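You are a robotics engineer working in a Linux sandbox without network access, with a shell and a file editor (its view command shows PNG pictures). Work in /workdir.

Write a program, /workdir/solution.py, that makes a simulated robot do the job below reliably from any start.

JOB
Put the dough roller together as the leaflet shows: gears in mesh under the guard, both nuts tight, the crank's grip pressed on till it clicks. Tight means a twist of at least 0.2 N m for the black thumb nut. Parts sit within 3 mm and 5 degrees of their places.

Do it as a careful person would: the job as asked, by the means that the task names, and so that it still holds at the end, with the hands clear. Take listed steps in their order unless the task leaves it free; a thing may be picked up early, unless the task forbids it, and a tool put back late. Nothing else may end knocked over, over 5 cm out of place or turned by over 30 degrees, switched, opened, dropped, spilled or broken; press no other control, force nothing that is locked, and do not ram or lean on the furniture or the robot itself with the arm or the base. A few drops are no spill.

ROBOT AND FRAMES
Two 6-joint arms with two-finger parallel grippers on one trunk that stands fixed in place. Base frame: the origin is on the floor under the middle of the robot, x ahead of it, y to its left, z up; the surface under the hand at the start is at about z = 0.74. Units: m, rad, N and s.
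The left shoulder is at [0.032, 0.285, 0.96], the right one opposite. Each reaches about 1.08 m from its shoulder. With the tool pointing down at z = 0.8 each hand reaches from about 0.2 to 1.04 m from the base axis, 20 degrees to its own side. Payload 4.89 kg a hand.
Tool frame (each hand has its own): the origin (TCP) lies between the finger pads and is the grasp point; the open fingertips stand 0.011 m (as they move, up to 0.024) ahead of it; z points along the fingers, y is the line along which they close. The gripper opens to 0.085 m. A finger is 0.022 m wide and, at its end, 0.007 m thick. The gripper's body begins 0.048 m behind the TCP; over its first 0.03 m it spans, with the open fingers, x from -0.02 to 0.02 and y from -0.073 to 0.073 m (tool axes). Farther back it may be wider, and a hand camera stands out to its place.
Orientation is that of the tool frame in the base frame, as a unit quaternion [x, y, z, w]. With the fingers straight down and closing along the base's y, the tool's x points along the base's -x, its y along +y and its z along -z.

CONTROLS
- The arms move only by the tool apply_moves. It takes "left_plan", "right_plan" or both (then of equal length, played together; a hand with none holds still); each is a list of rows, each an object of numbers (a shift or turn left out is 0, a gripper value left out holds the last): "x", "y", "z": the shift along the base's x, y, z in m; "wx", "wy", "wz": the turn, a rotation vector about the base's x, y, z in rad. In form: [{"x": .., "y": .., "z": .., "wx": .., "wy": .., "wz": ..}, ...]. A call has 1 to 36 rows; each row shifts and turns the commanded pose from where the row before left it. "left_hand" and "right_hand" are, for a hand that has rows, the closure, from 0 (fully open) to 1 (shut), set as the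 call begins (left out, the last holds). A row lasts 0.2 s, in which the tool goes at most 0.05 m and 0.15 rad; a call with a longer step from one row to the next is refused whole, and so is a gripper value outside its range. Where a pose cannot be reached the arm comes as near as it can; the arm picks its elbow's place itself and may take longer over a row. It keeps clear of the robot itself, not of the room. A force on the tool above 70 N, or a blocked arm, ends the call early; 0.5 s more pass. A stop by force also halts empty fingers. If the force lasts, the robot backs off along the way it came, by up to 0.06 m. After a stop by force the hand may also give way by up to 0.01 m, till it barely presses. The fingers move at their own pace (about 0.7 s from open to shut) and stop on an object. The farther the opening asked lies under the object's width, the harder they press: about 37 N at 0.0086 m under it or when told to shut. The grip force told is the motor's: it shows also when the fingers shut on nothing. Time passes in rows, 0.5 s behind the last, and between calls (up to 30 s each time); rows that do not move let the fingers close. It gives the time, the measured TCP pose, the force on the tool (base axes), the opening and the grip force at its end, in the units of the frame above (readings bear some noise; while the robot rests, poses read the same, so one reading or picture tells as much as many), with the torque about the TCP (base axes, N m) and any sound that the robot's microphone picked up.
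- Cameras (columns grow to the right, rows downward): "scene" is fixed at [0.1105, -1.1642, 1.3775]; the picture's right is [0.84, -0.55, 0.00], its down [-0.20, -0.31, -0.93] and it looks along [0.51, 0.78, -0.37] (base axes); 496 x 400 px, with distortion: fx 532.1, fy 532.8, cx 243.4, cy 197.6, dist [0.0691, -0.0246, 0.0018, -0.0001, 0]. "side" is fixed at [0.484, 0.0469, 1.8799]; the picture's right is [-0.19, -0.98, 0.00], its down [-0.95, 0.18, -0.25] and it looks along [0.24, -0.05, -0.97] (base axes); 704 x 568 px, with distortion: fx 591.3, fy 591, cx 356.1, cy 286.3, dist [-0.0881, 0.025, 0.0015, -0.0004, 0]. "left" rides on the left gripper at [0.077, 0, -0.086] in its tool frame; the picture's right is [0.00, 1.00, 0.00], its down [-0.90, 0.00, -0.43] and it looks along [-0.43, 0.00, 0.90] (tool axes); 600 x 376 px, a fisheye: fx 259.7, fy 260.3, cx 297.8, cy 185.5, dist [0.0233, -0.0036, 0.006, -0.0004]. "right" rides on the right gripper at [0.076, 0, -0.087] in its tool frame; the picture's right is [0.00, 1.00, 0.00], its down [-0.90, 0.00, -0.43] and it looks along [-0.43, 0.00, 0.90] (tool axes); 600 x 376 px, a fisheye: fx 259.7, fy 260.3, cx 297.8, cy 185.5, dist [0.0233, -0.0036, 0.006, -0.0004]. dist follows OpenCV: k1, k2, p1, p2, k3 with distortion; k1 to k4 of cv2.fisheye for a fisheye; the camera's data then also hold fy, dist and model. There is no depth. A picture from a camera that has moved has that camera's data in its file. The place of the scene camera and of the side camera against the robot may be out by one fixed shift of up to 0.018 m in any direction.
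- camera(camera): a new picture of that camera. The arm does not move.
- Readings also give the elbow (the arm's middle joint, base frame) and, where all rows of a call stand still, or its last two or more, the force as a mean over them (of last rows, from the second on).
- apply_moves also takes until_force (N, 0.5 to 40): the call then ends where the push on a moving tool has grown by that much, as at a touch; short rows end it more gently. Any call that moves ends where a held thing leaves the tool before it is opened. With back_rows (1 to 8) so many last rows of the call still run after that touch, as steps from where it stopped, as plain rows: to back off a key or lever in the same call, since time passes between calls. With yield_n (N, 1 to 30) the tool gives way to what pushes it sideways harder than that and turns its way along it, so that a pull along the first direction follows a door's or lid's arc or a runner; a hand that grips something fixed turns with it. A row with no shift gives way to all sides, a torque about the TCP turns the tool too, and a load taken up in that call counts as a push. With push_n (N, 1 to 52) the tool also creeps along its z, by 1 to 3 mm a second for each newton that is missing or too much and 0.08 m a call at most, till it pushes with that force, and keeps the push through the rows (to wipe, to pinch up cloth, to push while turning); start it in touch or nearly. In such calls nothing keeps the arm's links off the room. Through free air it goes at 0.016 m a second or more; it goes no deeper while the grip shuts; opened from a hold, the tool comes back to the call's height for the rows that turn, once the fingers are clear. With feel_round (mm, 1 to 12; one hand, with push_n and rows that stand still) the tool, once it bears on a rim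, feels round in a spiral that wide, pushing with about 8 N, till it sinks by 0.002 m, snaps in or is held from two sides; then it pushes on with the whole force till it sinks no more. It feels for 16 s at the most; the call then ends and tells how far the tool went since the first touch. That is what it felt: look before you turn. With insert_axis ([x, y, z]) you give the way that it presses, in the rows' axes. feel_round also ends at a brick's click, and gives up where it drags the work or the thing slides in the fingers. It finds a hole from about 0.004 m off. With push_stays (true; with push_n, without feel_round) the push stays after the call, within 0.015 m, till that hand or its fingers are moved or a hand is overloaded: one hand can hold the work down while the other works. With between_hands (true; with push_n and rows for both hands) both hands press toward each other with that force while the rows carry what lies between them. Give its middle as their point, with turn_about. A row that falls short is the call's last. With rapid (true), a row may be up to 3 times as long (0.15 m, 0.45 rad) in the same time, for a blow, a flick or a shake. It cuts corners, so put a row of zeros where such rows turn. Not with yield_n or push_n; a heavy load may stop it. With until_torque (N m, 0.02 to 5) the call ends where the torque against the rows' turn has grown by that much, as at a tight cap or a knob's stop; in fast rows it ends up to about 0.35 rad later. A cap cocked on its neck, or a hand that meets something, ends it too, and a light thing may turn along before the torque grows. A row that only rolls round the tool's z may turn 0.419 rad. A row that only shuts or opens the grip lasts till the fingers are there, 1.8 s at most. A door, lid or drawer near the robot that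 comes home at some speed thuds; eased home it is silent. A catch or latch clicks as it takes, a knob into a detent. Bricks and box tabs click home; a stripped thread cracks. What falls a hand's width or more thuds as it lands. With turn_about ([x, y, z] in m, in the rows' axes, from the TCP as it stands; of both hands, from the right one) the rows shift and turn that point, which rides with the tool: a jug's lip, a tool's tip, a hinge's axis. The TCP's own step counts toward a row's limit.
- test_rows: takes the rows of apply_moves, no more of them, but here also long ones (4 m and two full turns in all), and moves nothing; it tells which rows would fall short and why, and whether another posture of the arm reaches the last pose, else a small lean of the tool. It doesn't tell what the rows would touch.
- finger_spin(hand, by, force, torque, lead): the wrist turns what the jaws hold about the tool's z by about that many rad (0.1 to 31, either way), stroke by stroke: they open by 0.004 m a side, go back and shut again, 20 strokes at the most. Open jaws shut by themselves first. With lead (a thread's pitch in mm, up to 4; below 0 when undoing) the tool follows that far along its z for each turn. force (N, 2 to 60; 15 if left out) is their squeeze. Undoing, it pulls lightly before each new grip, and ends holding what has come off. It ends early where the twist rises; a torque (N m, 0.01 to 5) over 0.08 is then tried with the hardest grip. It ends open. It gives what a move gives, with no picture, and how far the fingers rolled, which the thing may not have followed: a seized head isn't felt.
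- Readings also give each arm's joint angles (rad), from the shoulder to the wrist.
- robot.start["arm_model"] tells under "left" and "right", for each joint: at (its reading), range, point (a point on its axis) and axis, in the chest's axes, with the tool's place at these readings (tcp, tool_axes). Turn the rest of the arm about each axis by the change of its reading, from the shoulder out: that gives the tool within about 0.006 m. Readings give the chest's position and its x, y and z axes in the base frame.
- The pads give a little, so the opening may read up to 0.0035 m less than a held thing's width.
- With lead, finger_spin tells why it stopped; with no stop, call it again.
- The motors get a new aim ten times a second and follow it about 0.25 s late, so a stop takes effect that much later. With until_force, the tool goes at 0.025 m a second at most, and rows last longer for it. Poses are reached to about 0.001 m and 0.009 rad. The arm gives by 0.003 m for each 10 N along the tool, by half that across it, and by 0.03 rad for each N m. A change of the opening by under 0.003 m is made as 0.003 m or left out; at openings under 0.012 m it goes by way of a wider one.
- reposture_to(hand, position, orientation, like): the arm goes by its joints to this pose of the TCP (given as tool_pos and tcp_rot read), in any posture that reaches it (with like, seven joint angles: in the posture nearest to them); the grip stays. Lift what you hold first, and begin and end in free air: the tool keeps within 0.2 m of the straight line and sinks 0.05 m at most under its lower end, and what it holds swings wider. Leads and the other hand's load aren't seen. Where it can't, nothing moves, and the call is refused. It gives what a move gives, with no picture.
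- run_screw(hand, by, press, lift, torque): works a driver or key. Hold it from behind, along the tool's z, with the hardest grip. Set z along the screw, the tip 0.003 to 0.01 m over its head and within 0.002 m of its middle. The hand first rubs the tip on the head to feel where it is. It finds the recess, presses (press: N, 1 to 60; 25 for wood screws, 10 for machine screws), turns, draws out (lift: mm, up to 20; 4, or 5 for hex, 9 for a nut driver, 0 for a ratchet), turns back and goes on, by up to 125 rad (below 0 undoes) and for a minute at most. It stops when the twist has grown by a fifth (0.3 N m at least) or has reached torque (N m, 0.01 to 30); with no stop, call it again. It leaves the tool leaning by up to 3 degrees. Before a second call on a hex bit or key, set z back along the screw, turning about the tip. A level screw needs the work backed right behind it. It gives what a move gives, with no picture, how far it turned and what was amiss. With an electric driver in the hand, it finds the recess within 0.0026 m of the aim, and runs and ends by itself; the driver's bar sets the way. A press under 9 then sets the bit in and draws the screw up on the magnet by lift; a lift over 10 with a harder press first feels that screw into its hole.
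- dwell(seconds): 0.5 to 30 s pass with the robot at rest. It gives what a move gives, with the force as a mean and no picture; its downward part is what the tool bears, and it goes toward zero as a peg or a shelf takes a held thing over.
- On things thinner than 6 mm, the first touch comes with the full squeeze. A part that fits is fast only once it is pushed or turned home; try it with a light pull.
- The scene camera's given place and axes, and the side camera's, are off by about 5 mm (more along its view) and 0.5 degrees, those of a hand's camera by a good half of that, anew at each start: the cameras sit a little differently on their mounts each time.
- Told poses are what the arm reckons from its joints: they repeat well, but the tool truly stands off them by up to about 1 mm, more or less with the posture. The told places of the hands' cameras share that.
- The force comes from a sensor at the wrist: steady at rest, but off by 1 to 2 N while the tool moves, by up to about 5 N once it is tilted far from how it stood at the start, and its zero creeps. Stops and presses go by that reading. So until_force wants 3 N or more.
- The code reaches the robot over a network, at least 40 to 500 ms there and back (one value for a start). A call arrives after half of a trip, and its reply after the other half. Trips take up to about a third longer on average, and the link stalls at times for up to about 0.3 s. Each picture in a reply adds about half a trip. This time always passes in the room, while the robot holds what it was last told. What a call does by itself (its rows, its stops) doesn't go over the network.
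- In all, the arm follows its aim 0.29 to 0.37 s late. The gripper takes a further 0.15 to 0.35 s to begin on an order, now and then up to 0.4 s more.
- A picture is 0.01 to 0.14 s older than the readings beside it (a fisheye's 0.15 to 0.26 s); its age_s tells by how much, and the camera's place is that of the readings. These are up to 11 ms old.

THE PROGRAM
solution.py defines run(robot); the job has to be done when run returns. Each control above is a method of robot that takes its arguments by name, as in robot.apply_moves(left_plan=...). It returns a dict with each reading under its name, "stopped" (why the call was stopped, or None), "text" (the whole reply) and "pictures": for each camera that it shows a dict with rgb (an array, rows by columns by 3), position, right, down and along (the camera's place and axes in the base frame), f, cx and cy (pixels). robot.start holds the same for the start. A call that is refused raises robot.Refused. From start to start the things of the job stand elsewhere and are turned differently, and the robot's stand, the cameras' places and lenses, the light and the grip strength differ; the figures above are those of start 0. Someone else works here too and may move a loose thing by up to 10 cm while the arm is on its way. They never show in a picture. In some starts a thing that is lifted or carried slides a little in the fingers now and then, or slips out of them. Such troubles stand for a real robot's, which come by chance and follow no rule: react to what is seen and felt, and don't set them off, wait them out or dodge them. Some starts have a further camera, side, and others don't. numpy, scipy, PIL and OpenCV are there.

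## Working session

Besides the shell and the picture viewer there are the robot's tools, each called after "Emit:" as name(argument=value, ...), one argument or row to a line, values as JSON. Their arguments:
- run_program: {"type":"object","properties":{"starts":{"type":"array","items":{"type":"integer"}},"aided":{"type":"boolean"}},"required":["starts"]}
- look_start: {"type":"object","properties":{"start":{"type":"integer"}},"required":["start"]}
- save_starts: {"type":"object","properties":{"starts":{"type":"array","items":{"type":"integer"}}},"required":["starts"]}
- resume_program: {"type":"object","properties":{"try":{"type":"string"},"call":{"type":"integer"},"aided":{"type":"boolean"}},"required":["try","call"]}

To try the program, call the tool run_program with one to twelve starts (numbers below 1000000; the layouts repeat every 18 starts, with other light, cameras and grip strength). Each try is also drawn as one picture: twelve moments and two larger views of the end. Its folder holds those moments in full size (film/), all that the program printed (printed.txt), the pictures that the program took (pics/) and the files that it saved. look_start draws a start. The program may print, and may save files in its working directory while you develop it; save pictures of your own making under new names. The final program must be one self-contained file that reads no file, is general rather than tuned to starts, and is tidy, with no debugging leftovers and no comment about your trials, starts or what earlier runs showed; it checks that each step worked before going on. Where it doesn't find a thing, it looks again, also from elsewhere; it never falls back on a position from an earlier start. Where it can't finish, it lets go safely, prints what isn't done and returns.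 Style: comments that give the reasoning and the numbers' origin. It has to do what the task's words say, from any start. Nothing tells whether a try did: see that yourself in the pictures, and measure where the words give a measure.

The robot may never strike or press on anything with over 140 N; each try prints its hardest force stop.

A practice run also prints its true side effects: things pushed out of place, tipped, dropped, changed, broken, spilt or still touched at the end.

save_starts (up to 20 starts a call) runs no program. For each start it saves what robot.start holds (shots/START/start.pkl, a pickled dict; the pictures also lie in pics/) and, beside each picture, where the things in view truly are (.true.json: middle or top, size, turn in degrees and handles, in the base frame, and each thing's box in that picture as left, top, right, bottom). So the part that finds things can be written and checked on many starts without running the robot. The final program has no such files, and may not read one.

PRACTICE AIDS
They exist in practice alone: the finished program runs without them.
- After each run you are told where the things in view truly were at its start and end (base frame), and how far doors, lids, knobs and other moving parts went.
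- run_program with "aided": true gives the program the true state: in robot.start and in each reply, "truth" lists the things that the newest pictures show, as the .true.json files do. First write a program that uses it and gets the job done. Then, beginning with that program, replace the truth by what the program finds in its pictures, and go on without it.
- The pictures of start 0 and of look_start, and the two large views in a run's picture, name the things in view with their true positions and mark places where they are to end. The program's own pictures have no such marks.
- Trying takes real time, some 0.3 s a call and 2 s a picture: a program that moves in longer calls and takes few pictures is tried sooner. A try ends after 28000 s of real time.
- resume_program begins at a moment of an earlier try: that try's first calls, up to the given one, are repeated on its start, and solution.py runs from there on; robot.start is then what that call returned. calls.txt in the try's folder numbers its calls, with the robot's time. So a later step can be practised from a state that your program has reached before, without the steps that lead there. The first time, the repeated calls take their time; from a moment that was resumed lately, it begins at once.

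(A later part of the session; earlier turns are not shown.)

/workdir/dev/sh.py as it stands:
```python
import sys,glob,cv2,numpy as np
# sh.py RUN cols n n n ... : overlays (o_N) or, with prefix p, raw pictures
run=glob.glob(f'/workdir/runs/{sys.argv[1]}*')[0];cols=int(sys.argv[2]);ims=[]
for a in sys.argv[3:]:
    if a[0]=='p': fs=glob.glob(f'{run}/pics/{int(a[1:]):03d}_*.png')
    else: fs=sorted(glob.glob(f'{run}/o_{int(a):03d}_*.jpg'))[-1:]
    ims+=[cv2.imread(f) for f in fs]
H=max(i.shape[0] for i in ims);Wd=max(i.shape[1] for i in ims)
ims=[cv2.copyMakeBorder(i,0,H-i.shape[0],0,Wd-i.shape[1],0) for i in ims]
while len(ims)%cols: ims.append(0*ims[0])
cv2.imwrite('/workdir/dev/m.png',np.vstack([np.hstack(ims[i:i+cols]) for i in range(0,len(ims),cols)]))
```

```bash
cd /workdir && cat src/l_plan.py src/o_places.py; dev/lg.sh 027_start45 160 200 220
```

```text
# ---------------------------------------------------------------------------------------------
# Choosing hands and grasps
# ---------------------------------------------------------------------------------------------

class Stop:
    """A pose at which a part is taken or let go, and what each grasp of each hand costs there.

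    Costs start as lower bounds from reach and lean. The slow test for room is made on demand."""

    # The open hand comes and goes along its fingers, over this length.
    RUN_IN = 0.045
    # The gap on either side between the open fingers and the part: the widest that fits is used.
    PLAYS = 0.009, 0.004

    def __init__(self, kind, T, items, way=(0.045 * EZ,), liking=None):
        """way holds the shifts from T that the part comes through, the farthest first. liking gives
        further costs of tool poses. The other arm is parked meanwhile."""
        self.kind, self.pose, self.items, self.way = kind, T, items, np.reshape(way, (-1, 3))
        tools = (T @ kind.turns)[:, None] @ kind.grasps
        # The wrist would meet the table at more than 65 degrees from the vertical.
        upright = -tools[..., 2, 2]
        costs = np.where(upright > 0.42, kind.grasp_costs + 3 * (1 - upright), np.inf)
        for width in np.unique(kind.widths):
            spheres = hand_spheres(width)
            lowest = (tools[..., 2, :3] @ spheres[:, :3].T - spheres[:, 3]).min(-1) + tools[..., 2, 3]
            costs[(kind.widths == width) & (lowest < FLOOR + MM)] = np.inf
        costs = costs + (liking(tools) if liking else 0)
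        self.costs = np.array([costs + strain(joints_for(hand, tools)) for hand in HANDS], np.float32)
        self.best, self.plays = self.costs.min(1), {}

    def shun(self, wariness):
        """Adds the costs that wariness gives for the tool poses; returns the stop."""
        self.costs += wariness((self.pose @ self.kind.turns)[:, None] @ self.kind.grasps)
        self.best = self.costs.min(1)
        return self

    def obstacles(self):
        return {hand: Obstacles(self.items, stout_spheres(OTHER[hand], PARKED)) for hand in HANDS}

    def only(self, hand, other_at=PARKED):
        """Leaves the stop to one hand, while the other arm is in that posture; returns the stop."""
        self.obstacles[hand] = Obstacles(self.items, stout_spheres(OTHER[hand], other_at))
        self.costs[HANDS.index(OTHER[hand])] = np.inf
        self.best = self.costs.min(1)
        return self

    def choice(self, h, j):
        """The cheapest variant of grasp j for hand h: the part's pose under its symmetry, and the play."""
        m = self.costs[h, :, j].argmin()
        return self.pose @ self.kind.turns[m], self.plays[h, m, j]

    def settled(self, h, j):
        """Whether the cost of this grasp is exact; if it is not, one more variant is tested."""
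        m = self.costs[h, :, j].argmin()
        if (h, m, j) in self.plays:
            return True
        tool = self.pose @ self.kind.turns[m] @ self.kind.grasps[j]
        cost, self.plays[h, m, j] = self._crowding(HANDS[h], tool, self.kind.widths[j])
        self.costs[h, m, j] += cost
        self.best[h, j] = self.costs[h, :, j].min()
        return False

    def _crowding(self, hand, tool, width):
        obstacles = self.obstacles[hand]
        corners = np.r_[self.way, np.zeros((1, 3))]
        shifts = np.concatenate([np.linspace(a, b, 3, endpoint=False) for a, b in zip(corners, corners[1:])]
                                + [corners[-1:]])
        carried = np.array([moved(tool, by) for by in shifts])
        backed = np.array([tool @ shift(z=-back) for back in np.linspace(0, self.RUN_IN, 4)])
        gap = obstacles.clearance(placed(carried, hand_spheres(width)))
        if gap > MM and obstacles.arm_clearance(hand, joints_for(hand, np.r_[carried[::3], backed[-1:]])) > 0.012:
            for play in self.PLAYS:
                open_gap = obstacles.clearance(placed(backed, hand_spheres(width + 2 * play)))
                if open_gap > (3 * MM if play > self.PLAYS[-1] else MM):
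                    return 2 * (1 - ramp(min(gap, open_gap), 0, 7 * MM)) ** 2 + 0.3 * (play < self.PLAYS[0]), play
        return np.inf, 0.0

    def cheapest(self):
        """The cost, hand and grasp of the best way to hold the part here."""
        while True:
            h, j = np.unravel_index(self.best.argmin(), self.best.shape)
            if not np.isfinite(self.best[h, j]) or self.settled(h, j):
                return self.best[h, j], h, j


def passes(thing, items, shifts):
    """Whether a thing can go through these shifts. It may pass as close to the items as it lies, but no closer."""
    points = apply(thing.pose, np.r_[thing.kind.spheres[:, :3], thing.kind.patches[0][1]])
    swept = (points + np.reshape(shifts, (-1, 1, 3))).reshape(-1, 3)
    for shape, T in items:
        if np.linalg.norm(apply(T, shape.middle) - thing.middle) < shape.radius + thing.kind.shape.radius + 0.1:
            now, then = (shape.distance(apply(inverse(T), cloud)).min() for cloud in (points, swept))
            if then < min(now - MM, 2 * MM):
                return False
    return True


def sideways(thing, items):
    """The level shifts by which a thing could slide, the short ones first."""
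    for reach, S in itertools.product((0.025, 0.05), spun(EZ, 12)):
        if passes(thing, items, np.linspace(0, reach * S[:3, 0], 12) + MM * EZ):
            yield reach * S[:3, 0]


def taking_stop(thing, items):
    """The stop at which a loose part is taken: straight up, unless it has to be drawn from under something."""
    rise = np.linspace(0.004, 0.08, 20)[:, None] * EZ
    for side in () if passes(thing, items, rise) else sideways(thing, items):
        if passes(thing, items, side + rise):
            stop = Stop(thing.kind, thing.pose, items, [side + Stop.RUN_IN * EZ, side + MM * EZ])
            if np.isfinite(stop.cheapest()[0]):
                return stop
    return Stop(thing.kind, thing.pose, items)


class Touch:
    """Poses from which the shut fingertips can push on something, in the form of a kind's grasps."""

    # They stand this far (mm) short of the touch.
    SHORT = 5

    def __init__(self, tips):
        self.grasps, self.turns = np.array(tips) @ shift(z=-finger_lead(0)), np.eye(4)[None]
        self.widths = self.grasp_costs = np.zeros(len(tips))


def nudging_tips(tall):
    """Fingertips that lean every way, just behind a thing that begins at the origin, along x, and is so tall (mm)."""
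    end = MM * np.array(list(itertools.product((-11, 11), (-9.5, 9.5), (0, -8))))
    for height, lean, roll in itertools.product((3, 0.35 * tall, 0.7 * tall), (0, 20, 40, 58), range(0, 360, 90)):
        for side in range(0, 360 if lean else 90, 45):
            tip = turn(EZ, side) @ turn(EY, lean) @ DOWN @ turn(EZ, roll)
            x, _, z = apply(tip, end).T / MM
            yield at(-x.max() - Touch.SHORT, 0, height - z.min()) @ tip


# Setting a part down and taking it anew is worth this much awkwardness.
REGRASP_COST = 6.0


def plan_carries(start, goals, waysides=(), most=3):
    """The cheapest chain of carries from start to one of the goals, by way of the wayside stops.
    Returns its cost and a list of (from, to, hand, grasp), which is empty if there is no chain."""
    stops = [*goals, *waysides]
    table = np.array([stop.best for stop in stops]).reshape(len(stops), -1)
    while True:
        # rests[k] holds, for each stop, the cost from there on with at most k more carries.
        rests = [np.where(np.arange(len(stops)) < len(goals), 0, np.inf)]
        for _ in range(most - 1 if waysides else 0):
            onward = (table + (table + rests[-1][:, None]).min(0)).min(1) + REGRASP_COST
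            rests.append(np.minimum(rests[0], onward))
        chain, here, total = [], start, None
        for rest in rests[::-1]:
            costs = here.best.ravel() + table + rest[:, None]
            k, grasp = np.unravel_index(costs.argmin(), costs.shape)
            total = costs[k, grasp] if total is None else total
            if not np.isfinite(total):
                return total, []
            chain.append((here, stops[k], *np.unravel_index(grasp, here.best.shape)))
            here = stops[k]
            if k < len(goals):
                break
        if all(stop.settled(h, j) for *ends, h, j in chain for stop in ends):
            return total, chain
        for _, stop, _, _ in chain:
            table[stops.index(stop)] = stop.best.ravel()


def best_chain(start, goal, waysides):
    """The same for one goal. waysides(kind) gives the wayside stops; it is only asked if they might help."""
    cost, chain = plan_carries(start, [goal])
    return (cost, chain) if cost < 1.5 * REGRASP_COST else plan_carries(start, [goal], waysides(start.kind))


# ---------------------------------------------------------------------------------------------
# The leaflet's steps
# ---------------------------------------------------------------------------------------------

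def offset(x=0.0, y=0.0, z=0.0, roll=0.0):
    """A twist in the frame's axes from a shift (mm) and a roll (degrees) about the rollers' direction."""
    return np.array([x * MM, y * MM, z * MM, np.radians(roll), 0, 0])


# What to try where a part is blocked. The chamfers catch about 1 mm, and the socket about 3 degrees.
BESIDE = [offset(0.9 * x, 0.9 * y) for x, y in ((1, 0), (-1, 0), (0, 1), (0, -1), (2, 0), (-2, 0), (0, 2), (0, -2))]
BESIDE_END_ON = [offset(0, twist[1] / MM, twist[0] / MM) for twist in BESIDE]
ROLLED = [offset(roll=3.5 * k * s) for k in range(1, 9) for s in (1, -1)]


class Place:
    """Where a part goes and how it gets there, in the frame's axes."""

    def __init__(self, name, kind, seat, way, watch=(0, 0, 0), tries=BESIDE, rest=0):
        """way holds the shifts (mm) from the seat at which the part is lined up by sight; the last is
        some 4 mm short of its first touch. watch is the side from which the camera sees the fit best.
        rest is how much of the way (mm) may be left when a light push no longer moves the part."""
        self.name, self.kind, self.seat, self.watch = name, kind, seat, np.array(watch)
        self.way, self.tries, self.rest = np.array(way) * MM, itertools.cycle(tries), rest * MM
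        self.out = unit(self.way[-1])
        self.thing = None

    @property
    def filled(self):
        return self.thing is not None and self.thing.seat is not None

    def engaged(self, frame):
        """Whether the part is somewhere on the last stretch of its way in."""
        if self.thing is None:
            return False
        off = self.offset(frame)
        return np.linalg.norm(np.cross(off, self.out)) < 0.008 and abs(off @ self.out) < self.way[-1] @ self.out

    def offset(self, frame):
        """The shift of the part's middle from where it belongs."""
        return apply(inverse(frame), self.thing.middle) - apply(self.seat, self.kind.shape.middle)

    def liking(self, frame, tools):
        return 0.5 * (1 - tools[..., :3, 0] @ frame[:3, :3] @ self.watch)

    def stop(self, frame, items):
        askew = np.where(self.kind.spans < self.kind.widths, np.inf, 0)
        return Stop(self.kind, frame @ self.seat, items, self.way @ frame[:3, :3].T,
                    lambda tools: self.liking(frame, tools) + askew)


class NutPlace(Place):
    def liking(self, frame, tools):
        """The wrist spins a nut about the tool's own axis, so that has to be the stud's."""
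        return np.where(tools[..., 2, 2] < -0.999, 0.0, np.inf)


DRIVE_SEAT = at(0, 0, DRIVE_AXIS)
GRIP_ON_CRANK = at(CRANK_THROW, 0, CRANK_THICKNESS)
# Half of the 30 degrees from tooth to tooth: a gap of the top gear faces a tooth of the lower one.
HALF_PITCH = 15


def crank_seat(roll):
    """The crank on its hexagon, with its socket toward the frame, turned so far from hanging straight down."""
    return DRIVE_SEAT @ turn(EX, roll) @ at(HUB_FACE, 0, 0) @ pose(axes_from(-EX, -EY))


def leaflet_places(kinds):
    """The leaflet's steps 2 to 11 in their order. The ways follow from the measured sizes."""
    def above(*heights):
        return [(0, 0, height) for height in heights]

    ends = ((1, "at the gears' end"), (-1, "at the crank's end"))
    return [
        Place("drive roller", kinds.drive, DRIVE_SEAT, above(115, 17), watch=EX),
        *(Place(f"bronze block {end}", kinds.bronze, at(s * POST_X, 0, BRONZE_FOOT), above(95, 65.5))
          for s, end in ends),
        Place("top roller", kinds.top, at(0, 0, TOP_AXIS) @ turn(EX, HALF_PITCH), above(80, 28), watch=EX,
              tries=ROLLED[4:6] + BESIDE),
        *(Place(f"keeper {end}", kinds.keeper, at(s * POST_X, 0, KEEPER_FOOT), above(60, 29.5)) for s, end in ends),
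        # The guard comes in sideways over its socket, round the gears.
        Place("guard", kinds.guard, at(107.5, 0, BASE_TOP), [(40, 0, 26), (0, 0, 19)], watch=EX),
        # Straight over its place, the plate would hide the whole frame from the camera.
        Place("top plate", kinds.plate, at(0, 0, PLATE_FOOT), [(0, 60, 50), (0, 0, 24)]),
        # A nut that has found its stud sinks 3 mm over it before the thread begins.
        *(NutPlace(f"thumb nut {end}", kinds.nut, at(s * POST_X, -s * STUD_Y, NUT_FOOT), above(42, 16), rest=8)
          for s, end in ends),
        *(Place("dough table", kinds.table, at(0, s * 60, BASE_TOP), [(0, s * 25, 40), (0, 0, 19)], watch=s * EY)
          for s in (1, -1)),
        Place("crank", kinds.crank, crank_seat(0), [(-50, 0, 0), (-24, 0, 0)],
              tries=ROLLED[:4] + BESIDE_END_ON[:4] + ROLLED[4:]),
        Place("crank's grip", kinds.grip, crank_seat(0) @ GRIP_ON_CRANK, [(-55, 0, 0), (-35, 0, 0)],
              tries=BESIDE_END_ON, rest=15),
    ]


# On the grip's end, with the fingers' leading edge (11 mm from their middle) just under its axis.
PUSH = Touch([turn(EX, side) @ at(-Touch.SHORT, 0, -3) @ turn(EY, -lean) @ at(-11, 0, 0) @ DOWN @ turn(EZ, roll)
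              for side in range(-45, 46, 15) for lean in range(0, 61, 10) for roll in (0, 180)])


# On the top plate between the nuts, and on the base's free corners at the gears' end.
HOLD_DOWN = Touch([at(x, y, z + Touch.SHORT + 11 * np.sin(np.radians(lean))) @ turn(EZ, side) @ turn(EY, lean)
                   @ DOWN @ turn(EZ, roll)
                   for x, y, z in ((-30, 0, PLATE_FOOT + 8), (40, 0, PLATE_FOOT + 8), (112, 70, BASE_TOP), (112, -70, BASE_TOP))
                   for lean in (0, 12, 24) for side in range(0, 360 if lean else 1, 45) for roll in range(0, 360, 45)])

# The fingertips come to the grip's end along its axis, over this length.
PUSH_RUN = 0.012


def pressing_stop(frame, grip, items):
    return Stop(PUSH, pose(frame[:3, :3], apply(grip, GRIP_LENGTH * MM * EZ)), items, [-PUSH_RUN * frame[:3, 0]])
[162] measure bronze block [162] True q1.05 lead42 [-0.83 0.07 1.32] [-0.65 0.78 0.59]
[166] set_down left [541.15 135.33 757.15]
[168] HELD 1 281 284 [-0.69 -0.04 0.94 -0.04 0.54 0.06] 1.51 1.52
[168] held q1.51 [ 0.85 -0.03 0.7 ] [-0.18 -1.52 0.07]
[170] . apply 22 {'uf': 5.0} t=563.3 F[-0.7 -0.7 1.2] M[ 0.08 -0.16 0.02] w36.0 stopped in row 21 (left hand): FORCE
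[177] measure bronze block [175, 177] True q0.96 lead47 [ 1.67 0.26 -0.08] [-0. -0. 0.19]
[177] grab left bronze block lean45 w20.9 play9 [ 0. -4.24 25.16]
[180] measure bronze block [180] True q1.12 lead37 [ 0.36 -0.67 -0. ] [ 0.01 0. -0.31]
[186] frame q1.19 [-0.05 0.04 -0.37] [-0.04 0.07 0.19]
[186] HELD 1 64 95 SLID [-8.52 -0.61 10.17 0.09 0.4 -0.64] 0.76 0.89
[188] side 188 [-132.79 -99.95 115.94] [ 0.49 -0.71 0.57 0.02 -0.03 -0.1 ]
[188] HELD 2 89 115 [-7.78 -1. 9.31 0.8 0.03 -0.25] 0.52 0.48
[188] held q0.52 [ 0.72 1.07 -0.34] [-0.8 4.86 0.41]
[191] settle 3 [-0.06 0.28 -0.16] [-0.24 0.04 0.11]
[192] frame q1.15 [-0.02 -0.03 0.12] [-0. -0. 0.01]
[192] HELD 1 73 80 [-1.2 0.06 4.81 0.49 13.96 -0.2 ] 0.86 0.7
[192] held q0.86 [-0.03 0.11 -0.01] [-0.3 0.09 0.06]
[194] settle 2 [-0.11 0.38 -0.04] [ 0.23 -0.27 -0.23]
[195] . apply 8 {'uf': 7.0} t=624.6 F[0.1 4.9 3.7] M[-0.41 0.54 -0.54] w20.9 stopped in row 5 (left hand): FORCE
[196] SETBACK stopped in row 5 (left hand): FORCE
[196] Traceback (most recent call last):
[196] END t=626.3 cpu92 []
```

```bash
cd /workdir && ls runs/027_start45/o_1[78]* runs/027_start45/o_19*; python3 dev/sh.py 027_start45 2 177 180 186 188 192
```

```text
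runs/027_start45/o_177_m.jpg
runs/027_start45/o_180_m.jpg
runs/027_start45/o_186_h.jpg
runs/027_start45/o_188_s.jpg
runs/027_start45/o_192_h.jpg
```

View /workdir/dev/m.png

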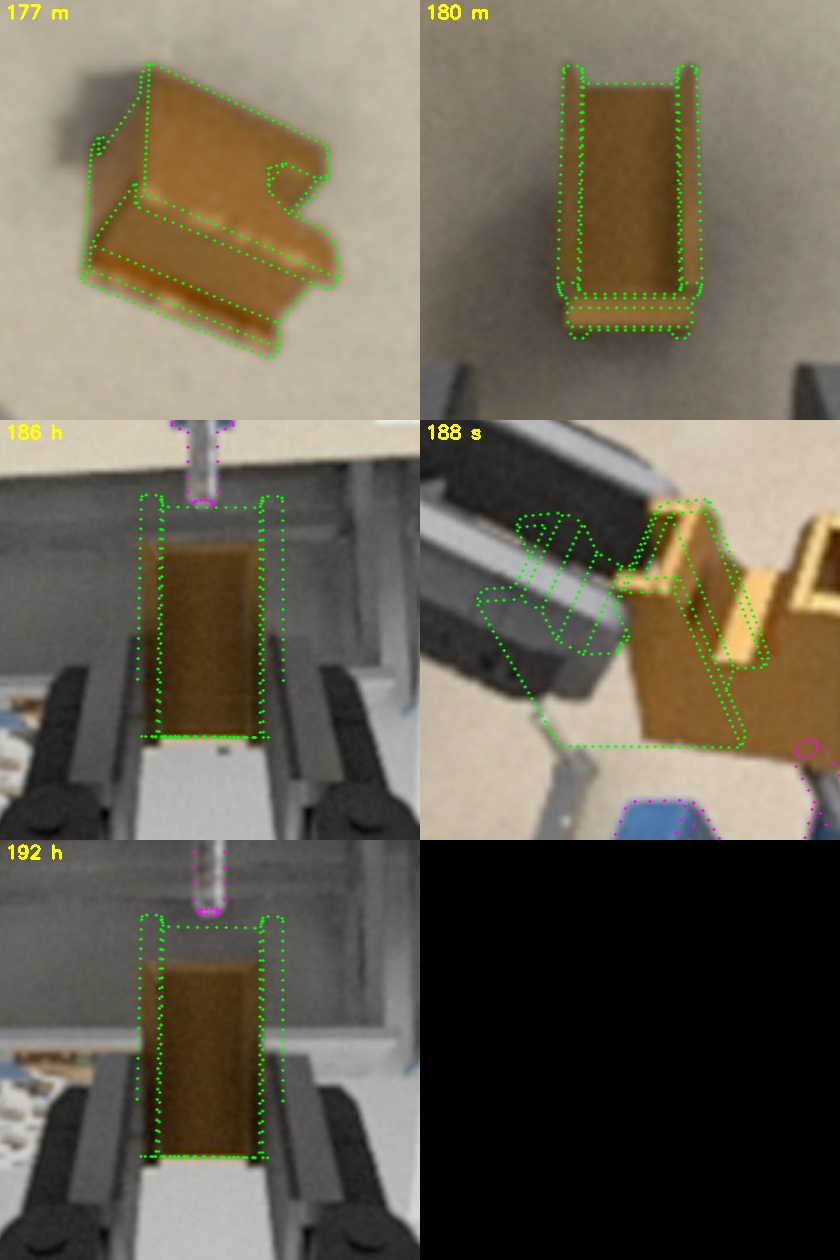

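```bash
cd /workdir && grep -h "HELD 2" runs/02[0-7]*/log.txt | awk '{print $(NF-1)}' | sort -n | awk '{a[NR]=$1} END{print NR, a[1],a[2],a[3],a[4],a[5],a[6],a[7],a[8],a[int(NR/10)],a[int(NR/2)]}'; grep -H "HELD 2" runs/02[0-7]*/log.txt | awk '$(NF-1)<0.75' | cut -c1-170; echo; grep -H "SLID" runs/02[0-7]*/log.txt | cut -c1-170; cat dev/t4.py | head -40; cat dev/lv.py
```

```text
145 -9.41 -6.88 -6.42 -5.9 -5.9 -5.87 -5.78 -5.77 -4.54 0.62
runs/020_start22/log.txt:[292]   HELD 2 34 35  [-0.03  0.01  0.09 -0.08 -0.73 -0.05]
runs/020_start22/log.txt:[299]   HELD 2 6 7  [ 0.01 -0.   -0.01  0.02  0.08 -0.  ]
runs/020_start22/log.txt:[543]   HELD 2 67 69  [-0.04  0.1   0.05  0.19 -0.04  0.08]
runs/020_start22/log.txt:[576]   HELD 2 181 182  [-0.12 -0.03  0.09 -0.02 -0.22  0.07]
runs/020_start27/log.txt:[466]   HELD 2 65 65  [-0.03  0.03  0.04  0.11 -0.04 -0.03]
runs/020_start27/log.txt:[473]   HELD 2 66 68  [ 0.06  0.03 -0.03  0.07 -0.02  0.06]
runs/020_start27/log.txt:[484]   HELD 2 68 69  [-0.08  0.02  0.02  0.05  0.04 -0.01]
runs/020_start27/log.txt:[496]   HELD 2 64 66  [-0.02  0.01  0.03 -0.02 -0.05  0.01]
runs/020_start27/log.txt:[506]   HELD 2 69 69  [-0.01  0.02  0.    0.06  0.01  0.  ]
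runs/020_start27/log.txt:[518]   HELD 2 73 73  [ 0.02 -0.   -0.01 -0.01 -0.01 -0.  ]
runs/020_start27/log.txt:[529]   HELD 2 67 69  [-0.08  0.04  0.01  0.07  0.07  0.01]
runs/020_start27/log.txt:[541]   HELD 2 60 64  [ 0.03  0.19 -0.1  -0.19 -0.03 -0.02]
runs/020_start27/log.txt:[546]   HELD 2 64 63  [-0.01 -0.01  0.01 -0.03 -0.   -0.04]
runs/020_start27/log.txt:[554]   HELD 2 66 66  [-0.06 -0.    0.02 -0.08  0.01 -0.01]
runs/020_start27/log.txt:[612]   HELD 2 184 188  [ 0.26  0.04  0.01 -0.04  0.27 -0.06]
runs/020_start28/log.txt:[467]   HELD 2 69 71  [-0.11 -0.04  0.07 -0.12  0.02  0.09]
runs/020_start28/log.txt:[500]   HELD 2 176 177  [ 0.22 -0.02 -0.22 -0.    0.32 -0.02]
runs/020_start29/log.txt:[165]   HELD 2 50 209 SLID [ 0.09  0.05 12.3  -0.13 -0.24 -0.32]
runs/020_start29/log.txt:[352]   HELD 2 133 134  [ 0.01  0.    0.01 -0.01 -0.   -0.  ]
runs/020_start29/log.txt:[362]   HELD 2 141 141  [-0.   -0.    0.    0.02  0.    0.01]
runs/020_start29/log.txt:[405]   HELD 2 132 133  [ 0.09  0.    0.07  0.01 -0.03 -0.02]
runs/020_start29/log.txt:[415]   HELD 2 140 140  [ 0.01 -0.01  0.02  0.01 -0.    0.01]
runs/020_start29/log.txt:[427]   HELD 2 129 129  [ 0.02  0.01  0.02  0.   -0.01 -0.02]
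runs/020_start29/log.txt:[438]   HELD 2 132 132  [-0.   -0.01  0.   -0.01  0.    0.  ]
runs/020_start29/log.txt:[447]   HELD 2 137 137  [-0.   -0.01  0.   -0.01  0.    0.  ]
runs/020_start29/log.txt:[497]   HELD 2 139 139  [-0.04  0.   -0.01  0.01  0.01 -0.01]
runs/020_start29/log.txt:[509]   HELD 2 142 143  [-0.02 -0.   -0.01  0.    0.01 -0.  ]
runs/020_start29/log.txt:[519]   HELD 2 132 132  [ 0.03 -0.    0.01  0.   -0.01  0.01]
runs/020_start29/log.txt:[530]   HELD 2 138 138  [0.01 0.01 0.02 0.01 0.   0.01]
runs/020_start29/log.txt:[541]   HELD 2 -32 125 SLID [-0.26  0.01 -0.91 -1.07 -6.88  0.97]
runs/020_start30/log.txt:[467]   HELD 2 12 223 SLID [-0.83  0.27  6.5  -0.46 -1.06 -0.27]
runs/020_start32/log.txt:[124]   HELD 2 141 171  [-0.19  0.08  0.44 -0.53 -5.68 -0.14]
runs/020_start32/log.txt:[130]   HELD 2 143 175  [-0.43  0.09  0.75 -0.69 -5.87 -0.09]
runs/020_start32/log.txt:[139]   HELD 2 147 180  [-0.52  0.07  0.58 -0.27 -5.77  0.06]
runs/020_start32/log.txt:[151]   HELD 2 138 175  [-0.39  0.14  0.43 -0.51 -5.9  -0.17]
runs/020_start32/log.txt:[159]   HELD 2 139 171  [-0.74  0.07  0.72 -0.42 -6.42  0.14]
runs/020_start32/log.txt:[170]   HELD 2 136 168  [-0.36  0.1   0.68 -0.37 -5.05 -0.13]
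runs/020_start32/log.txt:[181]   HELD 2 150 182  [-0.25  0.07  0.39 -0.43 -5.78  0.15]
runs/020_start32/log.txt:[192]   HELD 2 144 174  [-0.31 -0.02  0.67  0.06 -4.75  0.02]
runs/020_start32/log.txt:[203]   HELD 2 138 174  [-0.55 -0.01  0.53 -0.38 -7.01  0.2 ]
runs/020_start32/log.txt:[309]   HELD 2 112 163 SLID [ 0.19  0.12  1.31  0.25 -4.21  0.16]
runs/020_start32/log.txt:[326]   HELD 2 164 165  [-0.11  0.12  0.26 -0.24  0.17 -0.13]
runs/020_start32/log.txt:[337]   HELD 2 169 169  [-0.01  0.01  0.02 -0.07  0.01 -0.04]
runs/020_start32/log.txt:[347]   HELD 2 173 174  [-0.07  0.05 -0.02 -0.2  -0.25 -0.  ]
runs/020_start32/log.txt:[362]   HELD 2 168 174  [-0.29  0.27 -0.29 -0.76 -1.13 -0.11]
runs/020_start32/log.txt:[373]   HELD 2 164 167  [-0.08  0.07  0.2  -0.13  0.19 -0.14]
runs/020_start32/log.txt:[379]   HELD 2 166 172  [-0.51  0.07  0.21  0.08 -0.76 -0.13]
runs/020_start32/log.txt:[394]   HELD 2 161 161  [-0.02  0.03  0.01 -0.02  0.02 -0.11]
runs/020_start32/log.txt:[698]   HELD 2 55 56  [ 0.02  0.03  0.   -0.02  0.01  0.08]
runs/020_start32/log.txt:[731]   HELD 2 175 176  [-0.52  0.02  0.78  0.01 -0.64  0.11]
runs/020_start32/log.txt:[738]   HELD 2 187 186  [-0.12  0.03  0.07  0.03 -0.02  0.1 ]
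runs/020_start32/log.txt:[746]   HELD 2 179 181  [-0.38  0.02  0.6   0.01 -0.35  0.06]
runs/020_start32/log.txt:[752]   HELD 2 180 181  [ 0.17  0.02 -0.19  0.03  0.35  0.08]
runs/020_start33/log.txt:[454]   HELD 2 56 57  [-0.07 -0.    0.02  0.02  0.04  0.  ]
runs/020_start33/log.txt:[485]   HELD 2 174 173  [-0.17  0.02  0.19  0.   -0.39  0.02]
runs/020_start34/log.txt:[151]   HELD 2 147 181  [-0.56  0.08  0.67 -0.25 -5.97 -0.2 ]
runs/020_start34/log.txt:[161]   HELD 2 148 187  [-0.38  0.46  0.28 -0.14 -5.62 -1.44]
runs/020_start34/log.txt:[169]   HELD 2 153 189  [-0.5  -0.02  0.45 -0.29 -5.9   0.06]
runs/020_start34/log.txt:[176]   HELD 2 164 194  [-0.51  0.02  0.57 -0.09 -5.03 -0.03]
runs/020_start34/log.txt:[186]   HELD 2 174 194  [-0.16  0.04  0.32  0.17 -3.86 -0.18]
runs/020_start34/log.txt:[198]   HELD 2 168 201  [-0.19  0.04  0.32  0.03 -4.41 -0.14]
runs/020_start34/log.txt:[208]   HELD 2 164 194  [-0.16  0.12  0.22 -0.26 -4.54 -0.28]
runs/020_start34/log.txt:[219]   HELD 2 166 192  [-0.3   0.02  0.43 -0.08 -3.79 -0.07]
runs/020_start34/log.txt:[227]   HELD 2 159 191  [-0.1   0.08  0.31 -0.13 -4.13 -0.16]
runs/020_start34/log.txt:[268]   HELD 2 157 223 SLID [-0.62 -0.24  1.1   1.49 -9.41  0.56]
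runs/020_start34/log.txt:[555]   HELD 2 100 100  [-0.    0.    0.01  0.02 -0.03  0.02]
runs/021_start36/log.txt:[550]   HELD 2 159 161  [-0.17 -0.01  0.13 -0.01 -0.07 -0.03] 0.73 0.73
runs/021_start38/log.txt:[655]   HELD 2 20 22  [ 0.37  0.01  0.16 -0.45  0.72  0.11] 0.61 0.63
runs/021_start38/log.txt:[666]   HELD 2 3 10  [-4.07  0.05  1.61 -0.13 -1.23  0.33] 0.57 0.6
runs/021_start38/log.txt:[672]   HELD 2 5 11  [ 0.98  0.03 -0.14  0.24  2.58 -0.03] 0.54 0.6
runs/021_start38/log.txt:[678]   HELD 2 6 47 SLID [-3.02 -1.67  3.14  1.2   1.27  2.53] 0.55 0.9
runs/021_start40/log.txt:[477]   HELD 2 59 57  [-0.06  0.13  0.02  0.18  0.04  0.14] 0.71 0.7
runs/021_start40/log.txt:[485]   HELD 2 59 61  [-0.05  0.03  0.04 -0.   -0.03 -0.  ] 0.73 0.73
runs/021_start40/log.txt:[496]   HELD 2 68 68  [ 0.02 -0.05 -0.   -0.    0.01 -0.08] 0.74 0.74
runs/021_start41/log.txt:[405]   HELD 2 1373 1539 SLID [-1.38 -0.95  3.14  1.4  -5.03 -0.31] 0.62 1.03
runs/021_start41/log.txt:[606]   HELD 2 66 69  [-0.46 -0.17 -0.39 -0.33  1.    0.13] 0.74 0.75
runs/021_start41/log.txt:[647]   HELD 2 179 180  [-0.23  0.05  0.32  0.   -0.26 -0.1 ] 0.68 0.67
runs/024_start50/log.txt:[513]   HELD 2 167 167  [-0.1   0.04  0.08  0.   -0.44  0.01] 0.74 0.74
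runs/027_start45/log.txt:[188]   HELD 2 89 115  [-7.78 -1.    9.31  0.8   0.03 -0.25] 0.52 0.48

runs/020_start29/log.txt:[163]   HELD 1 55 152 SLID [ 0.14  0.04 12.08  0.11 -0.74 -0.18]
runs/020_start29/log.txt:[165]   HELD 2 50 209 SLID [ 0.09  0.05 12.3  -0.13 -0.24 -0.32]
runs/020_start29/log.txt:[368]   HELD 1 -7 49 SLID [-0.96 -0.38  6.39  0.22  3.21  0.  ]
runs/020_start29/log.txt:[539]   HELD 1 -2 47 SLID [-0.84  0.25  1.19 -0.97 -6.41  1.06]
runs/020_start29/log.txt:[541]   HELD 2 -32 125 SLID [-0.26  0.01 -0.91 -1.07 -6.88  0.97]
runs/020_start30/log.txt:[464]   HELD 1 40 186 SLID [-0.55 -0.12  6.18 -0.05 -1.07 -0.05]
runs/020_start30/log.txt:[467]   HELD 2 12 223 SLID [-0.83  0.27  6.5  -0.46 -1.06 -0.27]
runs/020_start32/log.txt:[306]   HELD 1 53 99 SLID [-1.03 -0.17  3.64  0.01 -4.36 -0.04]
runs/020_start32/log.txt:[309]   HELD 2 112 163 SLID [ 0.19  0.12  1.31  0.25 -4.21  0.16]
runs/020_start34/log.txt:[148]   HELD 1 98 141 SLID [-2.36 -0.06  2.95 -0.   -6.09 -0.18]
runs/020_start34/log.txt:[266]   HELD 1 107 162 SLID [-1.46 -0.05  2.86  0.26 -8.43 -0.01]
runs/020_start34/log.txt:[268]   HELD 2 157 223 SLID [-0.62 -0.24  1.1   1.49 -9.41  0.56]
runs/021_start29/log.txt:[86]   HELD 1 38 84 SLID [ 0.74  0.59  4.03 -0.25  1.09 -0.34] 0.91 1.17
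runs/021_start29/log.txt:[88]   HELD 2 78 129 SLID [ 0.16  0.42  2.04  1.15  1.77 -0.36] 0.95 1.2
runs/021_start29/log.txt:[257]   HELD 1 88 110 SLID [-1.82  0.09  3.9  -0.1  -2.01  0.13] 0.78 0.98
runs/021_start36/log.txt:[403]   HELD 1 116 136 SLID [-0.48  0.75  1.24 -0.95  0.18 -0.22] 1.27 1.36
runs/021_start36/log.txt:[516]   HELD 1 133 195 SLID [ 0.87  0.16 -1.33 -0.03 20.73  0.05] 0.34 0.95
runs/021_start37/log.txt:[360]   HELD 1 72 138 SLID [-1.17  0.03  3.26 -0.04  0.26  0.07] 1.05 1.31
runs/021_start38/log.txt:[152]   HELD 1 66 106 SLID [-0.05 -0.01  2.34  0.14 -3.55  0.09] 0.79 1.0
runs/021_start38/log.txt:[155]   HELD 2 121 171 SLID [-0.11  0.01  2.38  0.08 -3.14  0.05] 0.81 1.04
runs/021_start38/log.txt:[291]   HELD 1 542 633 SLID [-0.19  0.02  4.64  0.   -0.65  0.12] 0.64 0.82
runs/021_start38/log.txt:[320]   HELD 1 102 133 SLID [-4.56 -0.31 13.79  0.39 20.85  0.2 ] 1.12 1.36
runs/021_start38/log.txt:[439]   HELD 2 73 104 SLID [-2.05 -0.    0.53 -1.51  0.1  -0.07] 0.82 0.98
runs/021_start38/log.txt:[458]   HELD 2 67 94 SLID [ 0.01 -0.08  0.6  -1.93  0.52 -0.03] 0.79 0.92
runs/021_start38/log.txt:[572]   HELD 1 -63 180 SLID [ 4.26 -0.06 11.74  0.06 -4.86 -1.16] 0.46 1.31
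runs/021_start38/log.txt:[591]   HELD 1 67 126 SLID [-1.18  0.82  4.09 -0.96  0.31 -0.4 ] 1.03 1.27
runs/021_start38/log.txt:[653]   HELD 1 1 12 SLID [ 3.61 -0.02 -1.6  -0.04  5.17 -0.21] 0.48 0.8
runs/021_start38/log.txt:[678]   HELD 2 6 47 SLID [-3.02 -1.67  3.14  1.2   1.27  2.53] 0.55 0.9
runs/021_start41/log.txt:[403]   HELD 1 1043 1175 SLID [-1.7   1.13  4.73 -0.76 -4.51  0.7 ] 0.72 1.35
runs/021_start41/log.txt:[405]   HELD 2 1373 1539 SLID [-1.38 -0.95  3.14  1.4  -5.03 -0.31] 0.62 1.03
runs/024_start42/log.txt:[448]   HELD 1 479 619 SLID [ 0.25 -0.04 13.41  0.02  0.13  0.29] 0.95 1.29
runs/024_start42/log.txt:[450]   HELD 2 598 792 SLID [ 0.26 -0.06 13.42  0.02  0.12  0.16] 0.85 1.17
runs/024_start49/log.txt:[440]   HELD 1 82 179 SLID [-0.35 -0.05  4.01 -0.5  -0.79  0.13] 0.97 1.3
runs/026_start45/log.txt:[204]   HELD 1 61 99 SLID [-5.97 -0.08  9.72  0.05  6.03  0.02] 0.56 0.97
runs/026_start45/log.txt:[253]   HELD 1 64 112 SLID [-1.11 -0.04  4.19  0.12 -0.94 -0.06] 0.84 1.33
runs/026_start45/log.txt:[255]   HELD 2 103 171 SLID [-0.51 -0.09  3.24 -0.02 -1.17  0.21] 0.93 1.34
runs/027_start45/log.txt:[186]   HELD 1 64 95 SLID [-8.52 -0.61 10.17  0.09  0.4  -0.64] 0.76 0.89
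exec(open('/workdir/dev/mock.py').read())
def restored(run,n,start):
    st=pickle.load(open(f'/workdir/runs/{run}/s_{n:03d}.pkl','rb'));r=Mock(start%18)
    r.T=dict(st['aim']); r.start={**r.start,**r.reading()}
    J=Job(r);W=J.world;K={k.name:k for k in vars(J.kinds).values() if isinstance(k,Kind)};W.unseen=[]
    for nm,T,seat,fallen in st['things']:
        t=Thing(K[nm],T);t.seat,t.fallen=seat,fallen;W.things.append(t)
    W.bounds=st['bounds']
    for p,(i,seat) in zip(J.places,st['places']): p.thing,p.seat=None if i is None else W.things[i],seat
    return r,J
if __name__=='__main__':
    r,J=restored('020_start30',481,30); r.w['right']=0.022; J.arms.reading=r.reading()
    M=J.mover
    for h in HANDS:
        q=J.arms.joints(h);o=M.obstacles(h);print(h,q,(inverse(J.world.frame.pose)@J.arms.tool(h)).round(3),o.clearance(placed(tool_at(h,q),M._spheres(h))),o.arm_clearance(h,q))
    _r=Mover.route
    def rr(s,h,g):
        print('route',h,g); return _r(s,h,g)
    Mover.route=rr
    try: J.eyes.hexagon_roll()
    except Setback as e: print(e)
exec(open('/workdir/dev/core.py').read())
import sys,os
from PIL import Image
K=Kinds();KN={k.name:k for k in vars(K).values() if isinstance(k,Kind)}
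def rundir(r): return glob.glob(f'/workdir/runs/{r}')[0] if glob.glob(f'/workdir/runs/{r}') else glob.glob(f'/workdir/runs/{r}*')[0]
def load(r,n,off=0):
    d=rundir(r);hand,tool,op,st=pickle.load(open(f'{d}/v_{n:03d}.pkl','rb'))
    vs=sorted(int(f.split('_')[-1][:-4]) for f in glob.glob(d+'/v_*.pkl'));ps=sorted((f for f in glob.glob(d+'/pics/*t.json') if '/000_' not in f and 'true' not in f),key=lambda f:int(f.split('/')[-1].split('_')[0]))
    f=ps[len(ps)-len(vs)+vs.index(n)];p=json.load(open(f));p['rgb']=np.array(Image.open(f[:-4]+'png').convert('RGB'))
    v=View(hand,p,st['mounts'],tool,op);v.tag=str(n);v.n=n
    W=World.__new__(World);W.kinds=K;W.things=[];W.unseen=[];W.bounds=st['bounds']
    for nm,T,seat,f in st['things']:
        t=Thing(KN[nm],T);t.seat=seat;W.things.append(t)
    v.known=W.items();v.load=st['loads'][hand] and (W.things[st['loads'][hand][0]],st['loads'][hand][1])
    return v,W

def raw(r,*ns,cols=3):
    ims=[]
    for n in ns:
        im=np.ascontiguousarray(load(r,n)[0].rgb[...,::-1]);cv2.putText(im,str(n),(5,18),0,.6,(0,255,255),2);ims.append(im)
    sheet(ims,min(cols,len(ims)))
def tw(A,B,ax=None):
    ax=A[:3,:3] if ax is None else ax
    return twist_between(A,B)@np.kron(np.eye(2),ax)*[1e3,1e3,1e3,57.3,57.3,57.3]
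```

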